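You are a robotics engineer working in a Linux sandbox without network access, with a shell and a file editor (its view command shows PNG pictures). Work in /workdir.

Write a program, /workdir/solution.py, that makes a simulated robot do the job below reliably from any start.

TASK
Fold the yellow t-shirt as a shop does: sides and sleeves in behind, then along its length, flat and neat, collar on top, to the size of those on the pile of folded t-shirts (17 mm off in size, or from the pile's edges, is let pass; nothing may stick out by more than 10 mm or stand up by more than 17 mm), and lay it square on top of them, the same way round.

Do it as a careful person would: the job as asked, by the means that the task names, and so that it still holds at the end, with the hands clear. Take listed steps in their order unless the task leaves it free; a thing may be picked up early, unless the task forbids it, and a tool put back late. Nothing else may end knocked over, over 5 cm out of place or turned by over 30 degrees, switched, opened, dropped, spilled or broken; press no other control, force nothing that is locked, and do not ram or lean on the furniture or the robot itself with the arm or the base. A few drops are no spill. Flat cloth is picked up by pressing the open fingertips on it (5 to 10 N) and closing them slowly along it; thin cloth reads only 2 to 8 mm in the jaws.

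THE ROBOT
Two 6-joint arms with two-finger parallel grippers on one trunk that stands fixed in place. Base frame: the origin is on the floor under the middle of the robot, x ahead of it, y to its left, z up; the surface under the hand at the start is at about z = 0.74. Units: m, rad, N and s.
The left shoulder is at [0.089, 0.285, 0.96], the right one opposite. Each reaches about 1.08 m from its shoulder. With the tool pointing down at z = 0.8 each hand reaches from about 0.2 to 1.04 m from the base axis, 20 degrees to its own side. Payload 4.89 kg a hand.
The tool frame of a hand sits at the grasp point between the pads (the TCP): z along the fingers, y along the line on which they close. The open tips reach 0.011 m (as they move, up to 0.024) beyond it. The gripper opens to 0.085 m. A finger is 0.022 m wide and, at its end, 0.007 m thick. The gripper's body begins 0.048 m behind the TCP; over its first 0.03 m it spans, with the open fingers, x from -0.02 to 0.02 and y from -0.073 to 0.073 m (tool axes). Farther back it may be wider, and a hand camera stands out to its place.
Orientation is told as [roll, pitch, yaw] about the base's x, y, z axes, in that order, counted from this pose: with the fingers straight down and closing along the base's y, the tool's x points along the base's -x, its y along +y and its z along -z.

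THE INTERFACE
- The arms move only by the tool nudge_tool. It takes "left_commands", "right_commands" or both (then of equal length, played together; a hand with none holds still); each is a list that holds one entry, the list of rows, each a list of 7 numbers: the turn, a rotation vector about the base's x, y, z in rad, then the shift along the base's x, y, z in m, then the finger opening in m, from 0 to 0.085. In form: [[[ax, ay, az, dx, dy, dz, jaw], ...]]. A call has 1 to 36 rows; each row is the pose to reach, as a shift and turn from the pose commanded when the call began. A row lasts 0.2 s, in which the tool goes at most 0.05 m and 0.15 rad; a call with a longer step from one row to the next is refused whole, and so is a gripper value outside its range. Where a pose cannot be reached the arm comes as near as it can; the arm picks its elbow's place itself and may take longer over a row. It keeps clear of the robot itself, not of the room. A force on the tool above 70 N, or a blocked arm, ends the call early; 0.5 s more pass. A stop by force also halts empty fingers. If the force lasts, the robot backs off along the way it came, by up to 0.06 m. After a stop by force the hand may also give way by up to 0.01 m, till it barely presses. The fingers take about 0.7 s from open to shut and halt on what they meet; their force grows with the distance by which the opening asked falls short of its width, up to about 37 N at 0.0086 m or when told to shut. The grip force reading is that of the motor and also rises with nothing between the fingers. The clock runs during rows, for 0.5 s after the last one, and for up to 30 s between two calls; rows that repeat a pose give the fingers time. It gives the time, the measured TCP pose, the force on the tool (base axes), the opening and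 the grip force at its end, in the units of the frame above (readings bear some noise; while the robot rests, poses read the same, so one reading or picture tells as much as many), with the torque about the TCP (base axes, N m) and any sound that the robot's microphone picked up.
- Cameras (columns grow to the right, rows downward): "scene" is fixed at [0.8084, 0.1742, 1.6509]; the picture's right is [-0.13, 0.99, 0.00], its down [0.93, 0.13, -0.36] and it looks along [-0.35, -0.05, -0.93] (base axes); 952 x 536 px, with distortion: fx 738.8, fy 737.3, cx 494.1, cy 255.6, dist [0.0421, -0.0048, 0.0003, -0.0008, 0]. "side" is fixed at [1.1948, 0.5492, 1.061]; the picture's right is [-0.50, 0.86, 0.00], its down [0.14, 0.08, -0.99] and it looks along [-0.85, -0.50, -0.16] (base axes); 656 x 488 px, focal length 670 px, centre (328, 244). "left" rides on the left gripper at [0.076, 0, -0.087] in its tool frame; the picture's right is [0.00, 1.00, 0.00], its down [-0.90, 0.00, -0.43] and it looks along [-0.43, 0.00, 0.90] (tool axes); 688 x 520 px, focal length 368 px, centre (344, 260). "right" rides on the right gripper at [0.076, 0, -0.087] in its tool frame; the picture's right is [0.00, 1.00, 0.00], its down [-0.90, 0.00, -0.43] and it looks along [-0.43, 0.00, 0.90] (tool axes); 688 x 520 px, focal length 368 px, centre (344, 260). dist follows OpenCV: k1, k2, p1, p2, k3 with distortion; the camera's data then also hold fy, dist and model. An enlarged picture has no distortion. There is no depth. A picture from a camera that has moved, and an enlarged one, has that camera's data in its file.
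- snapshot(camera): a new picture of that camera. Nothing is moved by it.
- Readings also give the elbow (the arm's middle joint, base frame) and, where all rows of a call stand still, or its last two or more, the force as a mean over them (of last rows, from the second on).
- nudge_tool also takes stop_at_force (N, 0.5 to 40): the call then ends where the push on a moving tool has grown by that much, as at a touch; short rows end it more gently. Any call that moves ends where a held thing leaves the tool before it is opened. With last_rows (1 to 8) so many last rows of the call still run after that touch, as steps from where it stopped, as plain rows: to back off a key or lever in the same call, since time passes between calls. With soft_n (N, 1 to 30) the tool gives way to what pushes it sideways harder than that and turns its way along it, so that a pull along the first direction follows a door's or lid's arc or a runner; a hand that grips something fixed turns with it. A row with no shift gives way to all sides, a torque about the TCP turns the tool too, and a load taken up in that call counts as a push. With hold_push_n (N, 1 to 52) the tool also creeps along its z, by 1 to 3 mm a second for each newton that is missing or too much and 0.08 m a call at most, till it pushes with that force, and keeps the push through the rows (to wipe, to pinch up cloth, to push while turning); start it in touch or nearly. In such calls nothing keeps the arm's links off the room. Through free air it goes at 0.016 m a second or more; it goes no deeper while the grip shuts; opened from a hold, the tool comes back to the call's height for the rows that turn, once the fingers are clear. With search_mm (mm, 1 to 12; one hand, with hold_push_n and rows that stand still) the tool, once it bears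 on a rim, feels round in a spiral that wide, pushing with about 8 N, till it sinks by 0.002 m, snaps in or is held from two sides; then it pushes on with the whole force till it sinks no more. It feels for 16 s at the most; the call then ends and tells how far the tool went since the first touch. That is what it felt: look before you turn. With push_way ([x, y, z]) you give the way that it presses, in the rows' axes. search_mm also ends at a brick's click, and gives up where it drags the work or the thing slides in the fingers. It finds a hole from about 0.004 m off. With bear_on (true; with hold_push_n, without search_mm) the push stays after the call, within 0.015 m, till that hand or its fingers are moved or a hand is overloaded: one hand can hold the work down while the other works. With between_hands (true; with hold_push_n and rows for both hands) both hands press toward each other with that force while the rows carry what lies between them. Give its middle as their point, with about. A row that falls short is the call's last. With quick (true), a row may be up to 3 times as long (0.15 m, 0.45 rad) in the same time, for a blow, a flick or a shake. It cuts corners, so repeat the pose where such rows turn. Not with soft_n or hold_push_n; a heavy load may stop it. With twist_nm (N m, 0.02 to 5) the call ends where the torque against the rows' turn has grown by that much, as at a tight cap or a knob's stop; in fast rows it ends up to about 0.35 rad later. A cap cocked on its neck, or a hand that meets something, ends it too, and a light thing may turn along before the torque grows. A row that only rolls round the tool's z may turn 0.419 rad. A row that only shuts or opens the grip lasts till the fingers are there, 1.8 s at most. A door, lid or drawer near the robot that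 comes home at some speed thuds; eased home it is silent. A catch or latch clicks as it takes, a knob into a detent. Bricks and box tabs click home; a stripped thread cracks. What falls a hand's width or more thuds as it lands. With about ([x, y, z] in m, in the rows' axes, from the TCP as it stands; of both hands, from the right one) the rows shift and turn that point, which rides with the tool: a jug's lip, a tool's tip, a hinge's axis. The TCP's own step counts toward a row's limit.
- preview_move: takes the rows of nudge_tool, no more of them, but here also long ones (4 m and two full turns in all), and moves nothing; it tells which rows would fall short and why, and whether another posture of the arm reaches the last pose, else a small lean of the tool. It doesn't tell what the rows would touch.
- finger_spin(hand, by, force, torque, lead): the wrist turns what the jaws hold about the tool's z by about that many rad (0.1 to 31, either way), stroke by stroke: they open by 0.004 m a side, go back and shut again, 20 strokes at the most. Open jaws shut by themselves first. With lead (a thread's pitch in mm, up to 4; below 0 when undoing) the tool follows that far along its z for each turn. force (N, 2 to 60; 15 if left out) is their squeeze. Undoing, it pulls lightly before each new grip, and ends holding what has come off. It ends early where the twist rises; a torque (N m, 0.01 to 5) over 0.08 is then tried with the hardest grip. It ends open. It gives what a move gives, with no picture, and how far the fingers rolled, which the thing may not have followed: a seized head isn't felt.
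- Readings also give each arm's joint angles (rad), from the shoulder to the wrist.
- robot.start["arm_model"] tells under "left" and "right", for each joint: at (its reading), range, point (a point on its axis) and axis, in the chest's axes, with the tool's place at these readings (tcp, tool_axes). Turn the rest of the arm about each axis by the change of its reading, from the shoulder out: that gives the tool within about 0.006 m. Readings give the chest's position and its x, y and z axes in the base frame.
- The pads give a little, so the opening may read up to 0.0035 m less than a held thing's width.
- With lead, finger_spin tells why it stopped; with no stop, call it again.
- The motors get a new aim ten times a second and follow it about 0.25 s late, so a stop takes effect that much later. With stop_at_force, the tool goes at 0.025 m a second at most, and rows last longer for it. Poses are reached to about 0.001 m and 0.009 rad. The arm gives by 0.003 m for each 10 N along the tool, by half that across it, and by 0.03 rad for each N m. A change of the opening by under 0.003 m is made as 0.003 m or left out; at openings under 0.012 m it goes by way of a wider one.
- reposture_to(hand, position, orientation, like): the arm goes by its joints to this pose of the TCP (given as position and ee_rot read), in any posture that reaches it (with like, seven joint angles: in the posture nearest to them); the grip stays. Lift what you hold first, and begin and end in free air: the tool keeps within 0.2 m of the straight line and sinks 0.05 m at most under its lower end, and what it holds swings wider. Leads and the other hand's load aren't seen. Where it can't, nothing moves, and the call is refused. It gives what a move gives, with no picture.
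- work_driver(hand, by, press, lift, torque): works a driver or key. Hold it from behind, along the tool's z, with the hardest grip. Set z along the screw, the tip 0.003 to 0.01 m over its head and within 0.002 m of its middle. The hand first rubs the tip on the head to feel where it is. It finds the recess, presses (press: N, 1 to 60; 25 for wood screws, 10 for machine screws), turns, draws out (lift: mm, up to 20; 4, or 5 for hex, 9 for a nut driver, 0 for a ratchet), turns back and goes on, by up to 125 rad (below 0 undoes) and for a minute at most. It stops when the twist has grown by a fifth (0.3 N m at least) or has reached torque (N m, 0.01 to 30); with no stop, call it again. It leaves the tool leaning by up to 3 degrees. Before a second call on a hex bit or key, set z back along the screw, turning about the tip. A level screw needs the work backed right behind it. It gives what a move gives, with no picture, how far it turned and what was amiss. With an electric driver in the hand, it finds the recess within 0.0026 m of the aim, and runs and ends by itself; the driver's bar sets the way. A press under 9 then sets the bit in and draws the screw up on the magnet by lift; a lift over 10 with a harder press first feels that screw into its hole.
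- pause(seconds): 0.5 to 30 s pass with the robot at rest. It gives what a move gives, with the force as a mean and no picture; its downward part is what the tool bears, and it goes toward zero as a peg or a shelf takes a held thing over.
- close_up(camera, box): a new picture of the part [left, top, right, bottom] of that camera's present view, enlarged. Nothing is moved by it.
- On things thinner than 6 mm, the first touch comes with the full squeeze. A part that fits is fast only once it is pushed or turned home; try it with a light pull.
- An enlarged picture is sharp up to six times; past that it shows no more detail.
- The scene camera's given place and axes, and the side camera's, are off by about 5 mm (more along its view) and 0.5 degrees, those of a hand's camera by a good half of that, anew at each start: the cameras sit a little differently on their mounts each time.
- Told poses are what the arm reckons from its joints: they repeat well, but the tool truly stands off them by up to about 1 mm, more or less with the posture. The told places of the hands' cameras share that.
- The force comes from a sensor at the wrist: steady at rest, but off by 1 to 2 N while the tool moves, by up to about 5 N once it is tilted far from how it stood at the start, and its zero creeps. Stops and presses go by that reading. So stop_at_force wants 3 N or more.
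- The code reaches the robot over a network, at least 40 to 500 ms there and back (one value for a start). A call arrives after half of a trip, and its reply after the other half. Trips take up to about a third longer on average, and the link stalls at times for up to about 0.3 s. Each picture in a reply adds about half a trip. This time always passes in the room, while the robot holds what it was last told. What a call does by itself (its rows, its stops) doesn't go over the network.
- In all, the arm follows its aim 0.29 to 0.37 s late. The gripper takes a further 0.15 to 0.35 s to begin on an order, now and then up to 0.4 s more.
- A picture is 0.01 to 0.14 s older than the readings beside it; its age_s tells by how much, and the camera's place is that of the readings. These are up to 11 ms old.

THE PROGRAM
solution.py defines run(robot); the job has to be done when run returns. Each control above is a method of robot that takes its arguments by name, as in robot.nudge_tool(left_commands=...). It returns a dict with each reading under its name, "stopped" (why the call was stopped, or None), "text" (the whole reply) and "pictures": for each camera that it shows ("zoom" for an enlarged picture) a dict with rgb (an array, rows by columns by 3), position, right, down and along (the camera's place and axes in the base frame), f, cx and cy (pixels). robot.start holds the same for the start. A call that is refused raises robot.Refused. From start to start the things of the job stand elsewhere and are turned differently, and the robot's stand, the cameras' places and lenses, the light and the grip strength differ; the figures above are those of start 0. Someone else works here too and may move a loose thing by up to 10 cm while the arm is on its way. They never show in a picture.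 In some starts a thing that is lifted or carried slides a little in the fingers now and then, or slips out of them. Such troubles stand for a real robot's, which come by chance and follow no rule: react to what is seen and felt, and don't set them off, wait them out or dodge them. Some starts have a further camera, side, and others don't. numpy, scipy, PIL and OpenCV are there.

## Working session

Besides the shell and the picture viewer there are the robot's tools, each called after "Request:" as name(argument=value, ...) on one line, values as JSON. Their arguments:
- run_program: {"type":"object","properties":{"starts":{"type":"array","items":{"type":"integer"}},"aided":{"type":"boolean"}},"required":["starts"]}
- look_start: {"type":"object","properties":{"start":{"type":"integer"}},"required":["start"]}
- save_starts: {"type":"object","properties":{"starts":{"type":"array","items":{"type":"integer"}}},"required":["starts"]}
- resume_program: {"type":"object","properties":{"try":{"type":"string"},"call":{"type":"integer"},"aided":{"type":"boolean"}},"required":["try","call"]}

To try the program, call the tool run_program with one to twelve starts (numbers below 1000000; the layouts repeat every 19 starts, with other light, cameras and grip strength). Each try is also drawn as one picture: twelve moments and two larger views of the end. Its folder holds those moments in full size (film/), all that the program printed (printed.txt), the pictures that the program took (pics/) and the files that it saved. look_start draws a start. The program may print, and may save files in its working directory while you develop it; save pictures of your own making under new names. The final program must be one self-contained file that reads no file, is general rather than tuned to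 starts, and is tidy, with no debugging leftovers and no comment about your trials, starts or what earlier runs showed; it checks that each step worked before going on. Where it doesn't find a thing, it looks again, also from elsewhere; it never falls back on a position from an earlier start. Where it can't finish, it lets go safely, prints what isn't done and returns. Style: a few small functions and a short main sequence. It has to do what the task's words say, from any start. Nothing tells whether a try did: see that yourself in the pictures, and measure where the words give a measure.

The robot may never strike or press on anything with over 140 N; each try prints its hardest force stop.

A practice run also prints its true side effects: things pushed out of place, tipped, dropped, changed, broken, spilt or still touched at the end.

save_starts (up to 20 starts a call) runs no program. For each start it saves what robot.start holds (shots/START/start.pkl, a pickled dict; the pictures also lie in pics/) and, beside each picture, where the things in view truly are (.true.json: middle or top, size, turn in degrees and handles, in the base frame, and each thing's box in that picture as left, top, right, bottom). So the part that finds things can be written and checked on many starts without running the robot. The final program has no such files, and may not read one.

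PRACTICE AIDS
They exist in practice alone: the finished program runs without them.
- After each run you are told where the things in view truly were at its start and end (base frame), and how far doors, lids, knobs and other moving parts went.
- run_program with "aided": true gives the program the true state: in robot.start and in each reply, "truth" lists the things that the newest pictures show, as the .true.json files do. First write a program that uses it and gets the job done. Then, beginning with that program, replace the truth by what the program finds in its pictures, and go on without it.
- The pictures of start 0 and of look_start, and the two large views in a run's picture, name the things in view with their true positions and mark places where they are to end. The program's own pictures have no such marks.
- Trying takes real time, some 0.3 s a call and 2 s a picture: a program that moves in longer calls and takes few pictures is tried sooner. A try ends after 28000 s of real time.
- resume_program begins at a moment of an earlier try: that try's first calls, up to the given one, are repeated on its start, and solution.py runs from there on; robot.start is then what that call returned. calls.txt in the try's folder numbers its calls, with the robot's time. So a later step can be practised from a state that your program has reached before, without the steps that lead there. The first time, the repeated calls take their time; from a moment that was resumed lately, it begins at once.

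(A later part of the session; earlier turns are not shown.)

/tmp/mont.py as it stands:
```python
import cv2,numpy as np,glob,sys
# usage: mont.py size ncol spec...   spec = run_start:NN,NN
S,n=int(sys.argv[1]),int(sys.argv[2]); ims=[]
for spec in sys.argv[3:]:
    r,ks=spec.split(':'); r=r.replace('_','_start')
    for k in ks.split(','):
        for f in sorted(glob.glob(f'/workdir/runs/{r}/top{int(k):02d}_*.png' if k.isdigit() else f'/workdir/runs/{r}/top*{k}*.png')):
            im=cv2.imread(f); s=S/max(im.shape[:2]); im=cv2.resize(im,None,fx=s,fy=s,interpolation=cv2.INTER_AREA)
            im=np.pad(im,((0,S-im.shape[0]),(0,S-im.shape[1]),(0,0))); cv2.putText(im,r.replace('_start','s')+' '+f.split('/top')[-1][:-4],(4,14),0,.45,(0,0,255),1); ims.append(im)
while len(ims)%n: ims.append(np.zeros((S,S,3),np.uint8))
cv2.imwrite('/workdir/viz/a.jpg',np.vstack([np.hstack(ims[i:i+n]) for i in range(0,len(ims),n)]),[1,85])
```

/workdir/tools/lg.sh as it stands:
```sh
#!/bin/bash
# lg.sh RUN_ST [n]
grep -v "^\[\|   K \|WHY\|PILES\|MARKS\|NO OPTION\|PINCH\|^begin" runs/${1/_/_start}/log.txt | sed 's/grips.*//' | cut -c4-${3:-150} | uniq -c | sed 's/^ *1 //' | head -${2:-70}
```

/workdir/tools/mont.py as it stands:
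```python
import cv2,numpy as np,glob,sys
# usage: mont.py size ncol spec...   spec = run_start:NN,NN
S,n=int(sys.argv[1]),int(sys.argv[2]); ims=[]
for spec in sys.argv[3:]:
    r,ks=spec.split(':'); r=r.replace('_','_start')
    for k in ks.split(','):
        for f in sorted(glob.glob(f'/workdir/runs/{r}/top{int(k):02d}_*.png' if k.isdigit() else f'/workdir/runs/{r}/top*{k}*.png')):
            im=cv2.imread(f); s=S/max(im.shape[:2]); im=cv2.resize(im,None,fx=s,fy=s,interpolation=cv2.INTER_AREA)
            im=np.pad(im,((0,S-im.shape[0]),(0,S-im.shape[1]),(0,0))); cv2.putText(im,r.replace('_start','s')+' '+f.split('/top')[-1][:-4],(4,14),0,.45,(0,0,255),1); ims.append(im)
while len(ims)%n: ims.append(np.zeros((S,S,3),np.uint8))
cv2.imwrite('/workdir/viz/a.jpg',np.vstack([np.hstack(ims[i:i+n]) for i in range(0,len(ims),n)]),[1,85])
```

```bash
cd /workdir; cat > tools/times.py <<'E'
import sys,re,collections
for r in sys.argv[1:]:
    T=collections.Counter(); N=collections.Counter(); w0=0
    for l in open(f'/workdir/runs/{r.replace("_","_start")}/log.txt'):
        m=re.match(r'\[\d+ (?:t=\S+ )?w=(\d+)\] (preview \S+ )?(\S+)',l)
        if m:
            w=int(m[1]); k='preview' if m[2] else '<'.join(m[3].split('<')[:2]); T[k]+=w-w0; N[k]+=1; w0=w
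    print(r,w0,[(k,v,N[k]) for k,v in T.most_common(12)])
E
python3 tools/times.py 048_63 048_75 048_62 048_64; grep -h "preview" runs/048_start63/log.txt | awk '{print $4}' | sort | uniq -c | sort -rn | head -5; grep -B6 "fell short" runs/048_start6[25]/log.txt | cut -c1-230; tools/lg.sh 048_62 300 | grep -v PREVIEW | tail -14;  tools/lg.sh 048_66 400 | grep -v PREVIEW | tail -14
```

```text
048_63 2339 [('slide<bring_onto', 447, 3), ('lay_out<spread', 338, 9), ('travel<survey', 187, 38), ('pinch<lay_out', 170, 6), ('preview', 160, 55), ('press<slide', 148, 5), ('lift_off<slide', 142, 5), ('pinch<fold', 129, 6), ('travel<look_down_on', 126, 29), ('let_go<lay_out', 99, 6), ('pinch<tow', 99, 2), ('fold<fold_side', 88, 2)]
048_75 2376 [('slide<bring_onto', 434, 4), ('lay_out<spread', 267, 6), ('travel<survey', 171, 34), ('press<slide', 167, 5), ('pinch<fold', 154, 8), ('tow<bring_onto', 145, 1), ('pinch<lay_out', 130, 4), ('preview', 127, 31), ('travel<look_down_on', 125, 26), ('pinch<tow', 123, 2), ('let_go<fold', 122, 8), ('let_go<lay_out', 120, 4)]
048_62 2402 [('lay_out<spread', 920, 13), ('pinch<lay_out', 463, 12), ('let_go<put_down', 164, 4), ('preview', 159, 80), ('pinch<fold', 139, 8), ('let_go<lay_out', 133, 6), ('travel<survey', 117, 24), ('fold<fold_side', 88, 3), ('let_go<fold', 75, 8), ('travel<pinch', 53, 10), ('travel<look_down_on', 42, 12), ('fold<fold_or_move', 26, 1)]
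048_64 2381 [('lay_out<spread', 886, 13), ('pinch<lay_out', 441, 10), ('let_go<lay_out', 346, 8), ('let_go<fold', 139, 8), ('fold<fold_side', 134, 3), ('pinch<fold', 108, 8), ('preview', 105, 29), ('travel<survey', 103, 22), ('travel<pinch', 46, 9), ('fold<fold_or_move', 38, 1), ('travel<look_down_on', 35, 9)]
      9 0.9s
      8 0.6s
      6 0.7s
      5 0.8s
      5 0.5s
runs/048_start62/log.txt-   PINCH {'left': ((0.44+0.149j), 'lean 0.44'), 'right': ((0.306+0.328j), 'lean 0.05')}
runs/048_start62/log.txt-[15 t=26.6 w=39] travel<pinch<lay_out | l [0.6731, -0.356, 0.8745] F[0.6, -0.5, 0.2] j0.0354 | r [0.5466, -0.5398, 0.8734] F[0.0, 0.1, 0.1] j0.034 
runs/048_start62/log.txt-[16 t=28.6 w=54] pinch<lay_out<spread | l [0.6739, -0.3562, 0.7673] F[0.7, 0.1, 3.9] j0.0354 | r [0.5471, -0.5405, 0.7657] F[-0.4, -0.2, 6.1] j0.0343 
runs/048_start62/log.txt-[17 t=30.5 w=120] pinch<lay_out<spread | l [0.668, -0.3726, 0.769] F[1.3, 1.0, 5.6] j0.0041 | r [0.5605, -0.5303, 0.7673] F[-1.2, -0.3, 7.9] j0.0027 
runs/048_start62/log.txt-[18 t=33.5 w=198] lay_out<spread<make_bundle | l [0.3431, -0.4144, 1.1428] F[1.3, 0.0, 0.2] j0.0037 | r [0.3616, -0.6131, 1.1436] F[0.0, -0.2, -0.2] j0.0027 
runs/048_start62/log.txt-[19 t=37.1 w=230] lay_out<spread<make_bundle | l [0.3387, -0.3481, 1.1445] F[0.3, -0.4, 0.2] j0.0031 | r [0.3659, -0.6575, 1.144] F[-0.3, 0.3, -0.3] j0.0027 
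runs/048_start62/log.txt:   PRINT Setback: a hand fell short of its aim
--
runs/048_start65/log.txt-   PLAN cost 15.01 end (0.42+0.25j) forward 5 grips {'left': ((0.134+0.079j), [-1.94, 0.05, -0.02]), 'right': ((0.156+0.372j), [-0.88, 0.04, 0.03])}
runs/048_start65/log.txt-   PINCH {'left': ((0.134+0.079j), 'lean 0.05'), 'right': ((0.156+0.372j), 'lean 0.05')}
runs/048_start65/log.txt-[115 t=134.8 w=716] travel<pinch<lay_out | l [0.4104, -0.3404, 0.8729] F[-0.1, 0.1, 0.4] j0.0367 | r [0.4332, -0.6343, 0.8728] F[0.9, 0.7, -1.9] j0.0367 
runs/048_start65/log.txt-[116 t=136.6 w=721] pinch<lay_out<spread | l [0.4114, -0.3415, 0.7651] F[-0.3, 0.6, 4.9] j0.0371 | r [0.4323, -0.6344, 0.764] F[0.2, 1.4, 1.4] j0.0371 
runs/048_start65/log.txt-[117 t=138.5 w=749] pinch<lay_out<spread | l [0.4283, -0.3479, 0.7672] F[-1.1, 0.2, 5.5] j0.0032 | r [0.4467, -0.6238, 0.7659] F[-1.1, -0.3, 4.8] j0.0024 
runs/048_start65/log.txt-[118 t=141.6 w=817] lay_out<spread<make_bundle | l [0.3119, -0.3312, 1.1528] F[-0.6, -0.2, -1.0] j0.0028 | r [0.2958, -0.6228, 1.1407] F[2.0, -0.7, -1.4] j0.0024 
runs/048_start65/log.txt:   PRINT Setback: a hand fell short of its aim
FOLD cost 6.1 {'l': 0.14, 'r': 0.0}
BOX lined 0.212 x 0.189 out 4 extent [-0.11  -0.097  0.096] top 0.779 local (0.156+0.171j)
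RELIEF peak 34 at (-50-26j) med 24 true 39
BOX bundle 0.213 x 0.192 out 4 extent [-0.111 -0.098  0.097] top 0.779 local (0.156+0.171j)
PRINT Setback: the fold is not of the pile's size
PILE (0.927-0.391j) local (0.684+0.177j) yaw 153.7 size 0.231 0.188 h 0.032
SHIRT area 0.041 up True score 98 uneven 13.77 collar 0.70 at (0.162+0.172j) dir -179
PLAN cost 0.80 end (0.48+0.29j) forward 4 
PRINT Setback: a pinch came up empty
SHIRT area 0.040 up True score 87 uneven 13.77 collar 0.49 at (0.163+0.173j) dir -86
PLAN cost 0.92 end (0.44+0.27j) forward 10 
SHIRT area 0.049 up True score 117 uneven 13.77 collar 0.83 at (0.371+0.272j) dir -158
PLAN cost 2.94 end (0.48+0.29j) forward 4 
E CAP
SLIDE [0.21+0.21j 0.22+0.22j] -0.52 4 {'right': 'lean 0.00'}
SHIRT area 0.040 up False score 103 uneven 13.77 collar 0.00 at (0.214+0.213j) dir 132
PLAN cost 4.44 end (0.46+0.23j) forward 10 
SHIRT area 0.107 up False score 186 uneven 5.74 collar 0.17 at (0.371+0.207j) dir -122
SHIRT area 0.107 up False score 189 uneven 5.77 collar 0.18 at (0.371+0.208j) dir -122
SHIRT area 0.107 up False score 183 uneven 5.79 collar 0.17 at (0.37+0.208j) dir -122
PLAN cost 1.73 end (0.46+0.27j) forward 10 
SHIRT area 0.101 up False score 109 uneven 6.99 collar 0.00 at (0.341+0.233j) dir 14
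PLAN cost 0.92 end (0.48+0.27j) forward 5 
SHIRT area 0.090 up False score 229 uneven 8.74 collar 0.87 at (0.431+0.263j) dir 144
PLAN cost 14.47 end (0.46+0.25j) forward 10 
SHIRT area 0.119 up True score 114 uneven 5.42 collar 0.00 at (0.321+0.224j) dir 1
PLAN cost 1.02 end (0.46+0.27j) forward 10 
E CAP
```

```bash
cd /workdir; python3 tools/mont.py 330 4 048_62:strip 048_63:strip,bundle 048_64:strip,bundle,relief 048_75:strip,bundle,relief
```

```text
(no output)
```

View /workdir/viz/a.jpg

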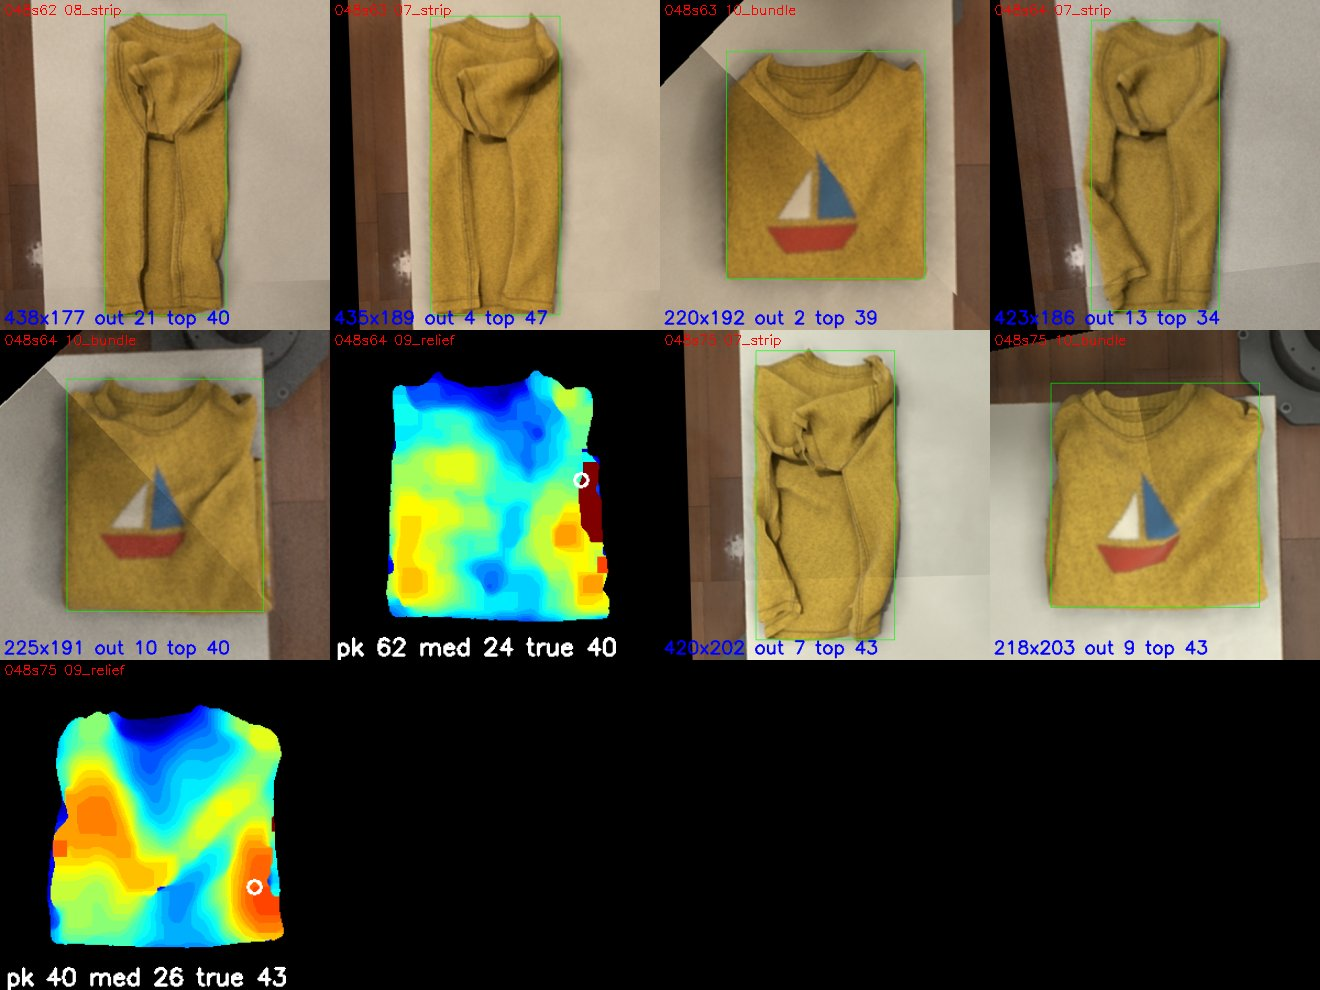

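```bash
cd /workdir; wc -l main.py; sed -n 1,420p main.py
```

```text
1518 main.py
"""Spread out a crumpled yellow t-shirt, fold it as a shop does and lay it on the pile.

Places and directions on the table are complex numbers x + iy of the base frame.
A hand's pose is [x, y, height of the shut fingertips over the table, yaw, lean x, lean y, opening].
"""
from contextlib import contextmanager, suppress
from itertools import combinations, permutations, product
from types import SimpleNamespace

import cv2
import numpy as np
from scipy.ndimage import gaussian_filter, gaussian_filter1d, grey_opening, maximum_filter1d
from scipy.spatial import cKDTree
from scipy.spatial.transform import Rotation

HANDS = ("left", "right")
SIDE = {"left": 1, "right": -1}
OTHER = {"left": "right", "right": "left"}
BASE = {"left": 0.06 + 0.42j, "right": 0.06 - 0.42j}
BASE_Z, TABLE_Z, TABLE_DEPTH = 0.96, 0.74, 0.70
FINGERTIP, AJAR, OPEN = 0.0245, 0.02, 0.085
TOOL_DOWN = np.diag([-1.0, 1.0, -1.0])
UP = np.array([0.0, 0.0, 1.0])
SIZE_LIMIT, STICK_OUT_LIMIT, STAND_UP_LIMIT = 0.017, 0.010, 0.017


class Setback(Exception):
    """A step did not work; the shirt has to be looked at anew."""


class Unable(Exception):
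    """The job cannot be carried on."""


# ---------------------------------------------------------------- geometry

def unit(z):
    return z / (np.abs(z) + 1e-12)


def dot(a, b):
    return (a * np.conj(b)).real


def length(v):
    return np.linalg.norm(v, axis=-1)


def median(z):
    return complex(np.median(z.real), np.median(z.imag))


def space(z, height=0.0):
    return np.stack(np.broadcast_arrays(np.real(z), np.imag(z), height), -1)


def plane(p):
    return p[..., 0] + 1j * p[..., 1]


def pose(place, height, yaw, lean=0j, jaw=0.0):
    return np.stack(np.broadcast_arrays(np.real(place), np.imag(place), height, yaw, np.real(lean), np.imag(lean), jaw), -1)


def moved(q, shift=0j, rise=0.0, jaw=None):
    return q + pose(shift, rise, 0.0, jaw=0.0 if jaw is None else jaw - q[..., 6])


def tool_frames(poses):
    """TCP positions and tool axes of poses."""
    q = np.atleast_2d(poses)
    turn = Rotation.from_rotvec(space(-1j * plane(q[:, 4:6]))) * Rotation.from_rotvec(q[:, 3:4] * UP)
    axes = turn.as_matrix() @ TOOL_DOWN
    return q[:, :3] + TABLE_Z * UP - FINGERTIP * axes[:, :, 2], axes


def pose_at(hand, tip, axes, jaw):
    """The pose with the fingertips at a point over the table and the tool along given axes."""
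    lean = unit(plane(axes[:, 2])) * np.arccos(np.clip(-axes[2, 2], -1, 1))
    ahead = -plane(Rotation.from_rotvec(space(1j * lean)).apply(axes[:, 0]))
    return pose(plane(tip), tip[2], yaw_of(hand, plane(tip), ahead), lean, jaw)


def heading_to(hand, offset):
    """The direction of an arm's plane when its wrist is at an offset from its base."""
    return unit(offset) * np.exp(1j * SIDE[hand] * np.arcsin(np.minimum(1, 0.134 / np.abs(offset))))


def yaw_of(hand, place, ahead):
    """The yaw that turns the side opposite the camera to a direction, within the wrist's range."""
    heading = heading_to(hand, place - BASE[hand])
    return np.angle(heading) + np.angle(ahead / heading)


# ---------------------------------------------------------------- the arms

HAND_BALLS = np.array([
    (0, 0, 0.005, 0.018), (0, 0.035, -0.04, 0.026), (0, -0.035, -0.04, 0.026), (0, 0.04, -0.07, 0.026),
    (0, -0.04, -0.07, 0.026), (0, 0, -0.105, 0.045), (0, 0, -0.16, 0.045), (0, 0, -0.21, 0.045),
    (0, 0, -0.262, 0.05), (0.08, 0, -0.095, 0.028), (-0.055, 0, -0.10, 0.03)])
RADII = np.r_[HAND_BALLS[:, 3], [0.05] * 4, [0.045] * 5, 0.07, 0.075, [0.055] * 4, 0.075, 0.07, 0.07]
WRIST, SHOULDER = slice(0, 14), slice(-6, None)
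UPPER_ARM, FOREARM, LEAST_SPAN, ARM_SPAN = 0.425, 0.392, 0.14, 0.797
BEAM_FRONT, BEAM_TOP, MAST = 0.17, 0.80, 0.06 + 0j
AMPLE_ROOM, SCANT_ROOM = 0.022, 0.01


def posture(hand, poses):
    """How far the arm is stretched, its wrist roll, and the centres of balls that cover it."""
    tcp, axes = tool_frames(poses)
    side, base, fingers = SIDE[hand], space(BASE[hand], BASE_Z), axes[:, :, 2]
    wrist = tcp - 0.242 * fingers - base
    heading = heading_to(hand, plane(wrist))
    ahead, across = space(heading), side * space(1j * heading)
    link = side * np.cross(fingers, across)
    link /= length(link)[:, None]
    knuckle = wrist - 0.1 * link
    forearm_end = knuckle + 0.127 * across
    out, high = (forearm_end * ahead).sum(1), forearm_end[:, 2]
    span = np.hypot(out, high)
    lift = np.arctan2(high, out) + np.arccos(
        np.clip((span ** 2 + UPPER_ARM ** 2 - FOREARM ** 2) / (2 * UPPER_ARM * span), -1, 1))
    elbow = UPPER_ARM * (np.cos(lift)[:, None] * ahead + np.sin(lift)[:, None] * UP)
    arm = [knuckle + 0.03 * link, knuckle - 0.02 * link, (knuckle + forearm_end) / 2, forearm_end + 0.015 * across]
    arm += [forearm_end + t * (elbow - forearm_end) for t in (0.18, 0.36, 0.54, 0.72, 0.88, 1)]
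    arm += [t * elbow - 0.14 * across for t in (1, 0.8, 0.6, 0.4, 0.2, 0)] + [0 * elbow, 0 * elbow - 0.1 * UP]
    balls = np.concatenate([tcp[:, None] + np.einsum("nij,kj->nki", axes, HAND_BALLS[:, :3]),
                            np.stack(arm, 1) + base], 1)
    roll = np.arctan2(-(axes[:, :, 0] * np.cross(link, fingers)).sum(1), -(axes[:, :, 0] * link).sum(1))
    return span, roll, balls


def within_reach(hand, poses, way=None):
    """The poses, leaning away from the shoulder (or a given way) as far as it takes to reach them."""
    poses = np.atleast_2d(poses)
    outward = np.zeros_like(poses)
    outward[:, 4:6] = space(unit(plane(poses) - BASE[hand]) if way is None else way)[..., :2]
    outward[posture(hand, poses)[0] <= ARM_SPAN] = 0
    low, high = np.zeros((len(poses), 1)), np.full((len(poses), 1), 1.2)
    for _ in range(9 if outward.any() else 0):
        middle = (low + high) / 2
        reached = posture(hand, poses + middle * outward)[0][:, None] <= ARM_SPAN
        low, high = np.where(reached, low, middle), np.where(reached, middle, high)
    return poses + high * outward


def timed(start, paths, speed=0.048, turn=0.14):
    """Rows that take the hands from their start poses through the paths, in step with each other."""
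    count = max(len(path) for path in paths.values())
    keys = {h: np.array([start[h], *paths.get(h, [])]) for h in HANDS}
    keys = {h: np.pad(k, ((0, count + 1 - len(k)), (0, 0)), "edge") for h, k in keys.items()}
    fine, limit = {h: [keys[h][:1]] for h in HANDS}, []
    for i, step in enumerate(np.broadcast_to(speed, count)):
        change = {h: keys[h][i + 1] - keys[h][i] for h in HANDS}
        n = 1 + int(max(max(6 * length(d[:3]) / step, 6 * length(d[3:6]) / turn) for d in change.values()))
        for h in HANDS:
            fine[h].append(keys[h][i] + np.arange(1, n + 1)[:, None] / n * change[h])
        limit += [step] * n
    fine = {h: within_reach(h, np.concatenate(fine[h])) for h in HANDS}
    effort = 0
    for h in HANDS:
        tcp, axes = tool_frames(fine[h])
        turns = Rotation.from_matrix(axes[1:] @ axes[:-1].transpose(0, 2, 1)).magnitude()
        effort = np.maximum(effort, np.maximum(length(np.diff(tcp, axis=0)) / limit, turns / turn))
    clock = np.r_[0, np.cumsum(effort + 1e-9)]
    n = int(np.ceil(clock[-1]))
    ticks = clock[-1] * np.arange(1, n + 1) / n
    return {h: np.stack([np.interp(ticks, clock, column) for column in fine[h].T], 1) for h in HANDS}


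def joined(first, then):
    """Paths of both hands, followed by further ones when both have come to their ends."""
    count = max(len(path) for path in first.values())
    return {h: [*path, *[path[-1]] * (count - len(path)), *then.get(h, [])] for h, path in first.items()}


def gaps(balls, radii, others, other_radii):
    squares = (balls ** 2).sum(2)[:, :, None] + (others ** 2).sum(2)[:, None] - 2 * balls @ others.transpose(0, 2, 1)
    return (np.sqrt(np.abs(squares)) - radii[:, None] - other_radii).min((1, 2))


def clearances(rows, table):
    """For each row, the least room (m) that it leaves to the robot itself, to what stands about, and in reach."""
    room, balls = [], {}
    for h in HANDS:
        span, roll, balls[h] = posture(h, rows[h])
        wrist = balls[h][:, WRIST]
        over_beam = np.hypot(np.maximum(0, wrist[..., 0] - BEAM_FRONT), np.maximum(0, wrist[..., 2] - BEAM_TOP))
        room += [10 * (ARM_SPAN + 0.006 - span), span - LEAST_SPAN, 0.3 * (3.0 - np.abs(roll)),
                 (TABLE_DEPTH - table.local(plane(balls[h])).imag - RADII).min(1),
                 (balls[h][:, 5:, 2] - RADII[5:]).min(1) - TABLE_Z + 0.003,
                 (np.minimum(over_beam, np.abs(plane(wrist) - MAST) - 0.03) - RADII[WRIST]).min(1),
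                 gaps(wrist, RADII[WRIST], balls[h][:, SHOULDER], RADII[SHOULDER]), np.abs(plane(wrist[:, 8]) - BASE[h]) - 0.18]
        if table.obstacle:
            above = np.maximum(0, wrist[..., 2] - TABLE_Z - table.obstacle.height - 0.01)
            room.append((np.hypot(table.obstacle.distance(plane(wrist)), above) - RADII[WRIST]).min(1) + 0.012)
    return np.min(np.broadcast_arrays(*room, gaps(balls["left"], RADII, balls["right"], RADII)), 0)


def clearance(rows, table):
    return clearances(rows, table).min()


def rooms(stages, table):
    """The least room of candidates that pass through stages; a stage holds each hand's pose for every candidate."""
    room = np.full(len(stages[0]["left"]), np.inf)
    for stage in stages:
        kept = room > SCANT_ROOM
        if kept.any():
            room[kept] = np.minimum(room[kept], clearances({h: within_reach(h, stage[h][kept]) for h in HANDS}, table))
    return room


class Arms:
    """Moves the two hands along checked paths and keeps track of where they are."""

    def __init__(self, robot, table):
        self.robot, self.table, self.reading = robot, table, robot.start
        self.pose, self.aim, self.unsure = {}, {}, set()
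        for h in HANDS:
            self.take_reading(h)

    def take_reading(self, hand):
        axes = Rotation.from_euler("xyz", self.reading[hand + "_ee_rot"]).as_matrix() @ TOOL_DOWN
        tip = np.array(self.reading[hand + "_position"]) + FINGERTIP * axes[:, 2] - TABLE_Z * UP
        jaw = self.pose[hand][6] if hand in self.pose else min(OPEN, self.reading[hand + "_gripper_width"])
        self.pose[hand] = self.aim[hand] = pose_at(hand, tip, axes, jaw)

    def room(self, paths, start=None):
        return clearance(timed(start or self.aim, paths), self.table)

    def commands(self, rows):
        """Rows of poses as the robot takes them: turns and shifts from where the hands were sent last."""
        commands = {}
        for h, poses in rows.items():
            tcp, axes = tool_frames(np.vstack([self.pose[h], poses]))
            turns = Rotation.from_matrix(axes[1:] @ axes[0].T).as_rotvec()
            commands[h + "_commands"] = [np.c_[turns, tcp[1:] - tcp[0], np.clip(poses[:, 6], 0, OPEN)].tolist()]
        return commands

    def can_follow(self, paths):
        """Whether the robot's own preview has nothing against the paths."""
        rows = timed(self.aim, paths)
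        some = np.unique(np.linspace(0, len(rows["left"]) - 1, 36).round().astype(int))
        try:
            return "fall short" not in self.robot.preview_move(**self.commands({h: rows[h][some] for h in HANDS}))["text"]
        except self.robot.Refused:
            return True

    def move(self, paths, speed=0.048, **options):
        """Follows the paths; returns whether a stop that was asked for ended the move."""
        rows = timed(self.aim, paths, speed)
        if clearance(rows, self.table) < min(0.004, clearance(self.pose, self.table) - 0.003):
            raise Setback("no room for a move")
        touched = self.play({h: rows[h] for h in paths}, **options)
        if not touched and not options:
            self.aim.update({h: path[-1] + self.pose[h] - rows[h][-1] for h, path in paths.items()})
        return touched

    def play(self, rows, **options):
        for first in range(0, len(next(iter(rows.values()))), 36):
            part = {h: np.asarray(poses[first:first + 36]) for h, poses in rows.items()}
            try:
                self.reading = self.robot.nudge_tool(**self.commands(part), **options)
            except self.robot.Refused as refusal:
                raise Setback(f"a move was refused: {refusal}") from refusal
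            for h, poses in part.items():
                self.pose[h] = self.aim[h] = poses[-1]
            stopped = self.reading["stopped"]
            short = any(length(tool_frames(self.pose[h])[0][0] - self.reading[h + "_position"]) > 0.012 for h in rows)
            for h in rows:
                if stopped or short or "hold_push_n" in options:
                    self.unsure.add(h)
                    self.take_reading(h)
                elif h in self.unsure and self.pose[h][2] > 0.07:
                    self.unsure.remove(h)
                    self.take_reading(h)
            if stopped and "stop_at_force" in options and "as was asked" in stopped:
                return True
            if stopped or short and "hold_push_n" not in options:
                raise Setback(stopped or "a hand fell short of its aim")
        return False

    def holds(self, hand):
        return self.pose[hand][6] == 0 and self.reading[hand + "_gripper_width"] > 0.0007

    def picture(self, camera):
        return self.robot.snapshot(camera=camera)["pictures"][camera]


# ---------------------------------------------------------------- seeing

def project(picture, points):
    """Pixel places of points in space."""
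    d = points - np.asarray(picture["position"])
    depth = np.maximum(d @ np.asarray(picture["along"]), 1e-3)
    x, y = d @ np.asarray(picture["right"]) / depth, d @ np.asarray(picture["down"]) / depth
    if picture.get("dist") is not None:
        k1, k2, p1, p2, k3 = picture["dist"]
        r2 = np.minimum(x * x + y * y, 1.5)
        gain = 1 + k1 * r2 + k2 * r2 ** 2 + k3 * r2 ** 3
        x, y = x * gain + 2 * p1 * x * y + p2 * (r2 + 2 * x * x), y * gain + p1 * (r2 + 2 * y * y) + 2 * p2 * x * y
    columns, rows = picture["f"] * x + picture["cx"], picture.get("fy", picture["f"]) * y + picture["cy"]
    return np.clip(columns, -9, 9999).astype(np.float32), np.clip(rows, -9, 9999).astype(np.float32)


def hsv(rgb):
    return cv2.cvtColor(rgb, cv2.COLOR_RGB2HSV).astype(int).transpose(2, 0, 1)


class Table:
    """The table's corner next to the robot; local places are u + iv, u along its front, v toward the wall."""

    def __init__(self, pictures):
        grid = np.add.outer(np.arange(-0.3, 1.3, 0.005), 1j * np.arange(-1.1, 1.1, 0.005))
        floor = top = 0
        for picture in pictures:
            hue, saturation, value = hsv(cv2.GaussianBlur(picture["rgb"], (0, 0), 1))
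            wood = ((hue < 16) | (hue > 170)) & (saturation > 75) & (value > 25) & (value < 175)
            pale = (saturation < 85) & (value > 95) & ~wood
            pixels = project(picture, space(grid, TABLE_Z))
            floor = np.minimum(1, floor + cv2.remap(wood.astype(np.float32), *pixels, cv2.INTER_LINEAR))
            top = np.minimum(1, top + cv2.remap(pale.astype(np.float32), *pixels, cv2.INTER_LINEAR))
        top = top * (1 - floor)
        edge = (cv2.dilate(floor, np.ones((3, 3))) > 0.5) & (top > 0.5)
        slope = np.gradient(cv2.GaussianBlur(top - floor, (0, 0), 2))
        points, inward = grid[edge], unit(slope[0] + 1j * slope[1])[edge]

        def border(direction):
            votes, bins = np.histogram(dot(points[dot(inward, direction) > 0.9], direction), np.arange(-1.5, 1.5, 0.004))
            votes = np.convolve(votes, [1, 2, 1], "same")
            return np.sqrt(votes.max()), (bins[votes.argmax()] + 0.002) * direction

        self.along = max(np.exp(1j * np.radians(np.arange(-40, 130, 0.5))), key=lambda d: border(d)[0] + border(-1j * d)[0])
        self.back = -1j * self.along
        support, offsets = zip(border(self.along), border(self.back))
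        self.corner, self.support, self.is_clear, self.obstacle = sum(offsets), min(support), min(support) > 8, None

    def place(self, local):
        return self.corner + self.along * np.conj(local)

    def local(self, place):
        return np.conj((place - self.corner) / self.along)


def top_view(pictures, grid, height):
    """What hand pictures show beyond and between the open fingers, as seen from straight above a grid of places."""
    points = space(grid, TABLE_Z + height)
    view, nearest = np.zeros(grid.shape + (3,), np.uint8), np.full(grid.shape, np.inf)
    for picture in pictures:
        columns, rows = project(picture, points)
        high, wide = picture["rgb"].shape[:2]
        beyond = (columns >= 0) & (columns < wide - 1) & (rows >= 0) & (rows < 0.58 * high)
        between = (np.abs(columns - wide / 2) < 0.17 * wide) & (rows >= 0) & (rows < 0.92 * high)
        distance = length(points - picture["position"]) + ~beyond
        better = (beyond | between) & (distance < nearest)
        view[better] = cv2.remap(picture["rgb"], columns, rows, cv2.INTER_LINEAR)[better]
        nearest[better] = distance[better]
    return view


def tints(view):
    """Log ratios red to green (real) and green to blue (imaginary), which shade does not change."""
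    light = np.log(cv2.GaussianBlur(view, (0, 0), 0.8) + 4.0)
    return light[..., 0] - light[..., 1] + 1j * (light[..., 1] - light[..., 2])


def is_yellow(view):
    tint = tints(view)
    return (tint.imag - tint.real > 0.25) & (tint.real > 0.08)


def largest_patch(mask, grid):
    """The largest patch of a mask: its filled area and its outline with outward normals."""
    mask = cv2.morphologyEx(mask.astype(np.uint8), cv2.MORPH_OPEN, np.ones((3, 3)))
    contours = cv2.findContours(mask, cv2.RETR_EXTERNAL, cv2.CHAIN_APPROX_NONE)[0]
    if not contours:
        return None
    contour = max(contours, key=cv2.contourArea)
    filled = cv2.drawContours(np.zeros_like(mask), [contour], 0, 1, -1).astype(bool)
    points = grid[contour[:, 0, 1], contour[:, 0, 0]]
    smooth = gaussian_filter1d(points, 6, mode="wrap")
    normals = 1j * unit(np.roll(smooth, 1) - np.roll(smooth, -1))
    normals *= np.sign(dot(points - points.mean(), normals).sum())
    points = gaussian_filter1d(points, 1.5, mode="wrap")
    _, sides, angle = cv2.minAreaRect(space(points)[:, :2].astype(np.float32))
    return SimpleNamespace(filled=filled, area=filled.sum() * abs(grid[0, 1] - grid[0, 0]) ** 2, centre=grid[filled].mean(),
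                           axis=np.exp(1j * np.radians(angle)) * (1 if sides[0] > sides[1] else 1j),
                           points=points, normals=normals, tree=cKDTree(space(points)))


def find_print(view, grid, patch):
    """The middle of the print on the shirt's front, if it shows."""
    hue, saturation, value = hsv(view)
    printed = patch.filled & (saturation > 70) & (value > 40) & ((hue < 7) | (hue > 85))
    return median(grid[printed]) if printed.sum() / patch.filled.sum() * patch.area > 2e-4 else None


def relief(pictures, grid, heights):
    """For each place of a grid, the height at which two pictures show the same grain there."""
    def grain(picture, height):
        light = cv2.remap(picture["rgb"].sum(2).astype(np.float32), *project(picture, space(grid, TABLE_Z + height)), cv2.INTER_LINEAR)
        fine = np.tensordot(parallax, np.gradient(gaussian_filter(light, 0.9) - gaussian_filter(light, 3)), 1)
        return fine / np.sqrt(gaussian_filter(fine ** 2, 3.5) + 0.3)

    baseline = unit(plane(np.subtract(pictures[0]["position"], pictures[1]["position"])))
    parallax = dot(unit(np.array([grid[1, 0], grid[0, 1]]) - grid[0, 0]), baseline)
    agreement = [gaussian_filter(grain(pictures[0], height) * grain(pictures[1], height), 6) for height in heights]
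    return grey_opening(heights[np.argmax(agreement, 0)], 13)


# Half the outline of the flat shirt: from between the collar's tips, real part up, imaginary part sideways.
CUFF_TOP, CUFF_BOTTOM, HEM_CORNER = -0.114 + 0.25j, -0.194 + 0.195j, -0.42 + 0.152j
HALF_OUTLINE = [("neck", -0.019), ("neck", -0.0135 + 0.03j), ("shoulder", 0.0515j), ("shoulder", -0.0095 + 0.061j),
                ("shoulder", -0.0235 + 0.089j), ("sleeve", -0.041 + 0.133j), ("sleeve", -0.052 + 0.155j),
                ("cuff", CUFF_TOP), ("armpit", CUFF_BOTTOM), ("side", -0.18 + 0.158j), ("hem", HEM_CORNER),
                (None, HEM_CORNER.real)]


def mirrored(z, side):
```

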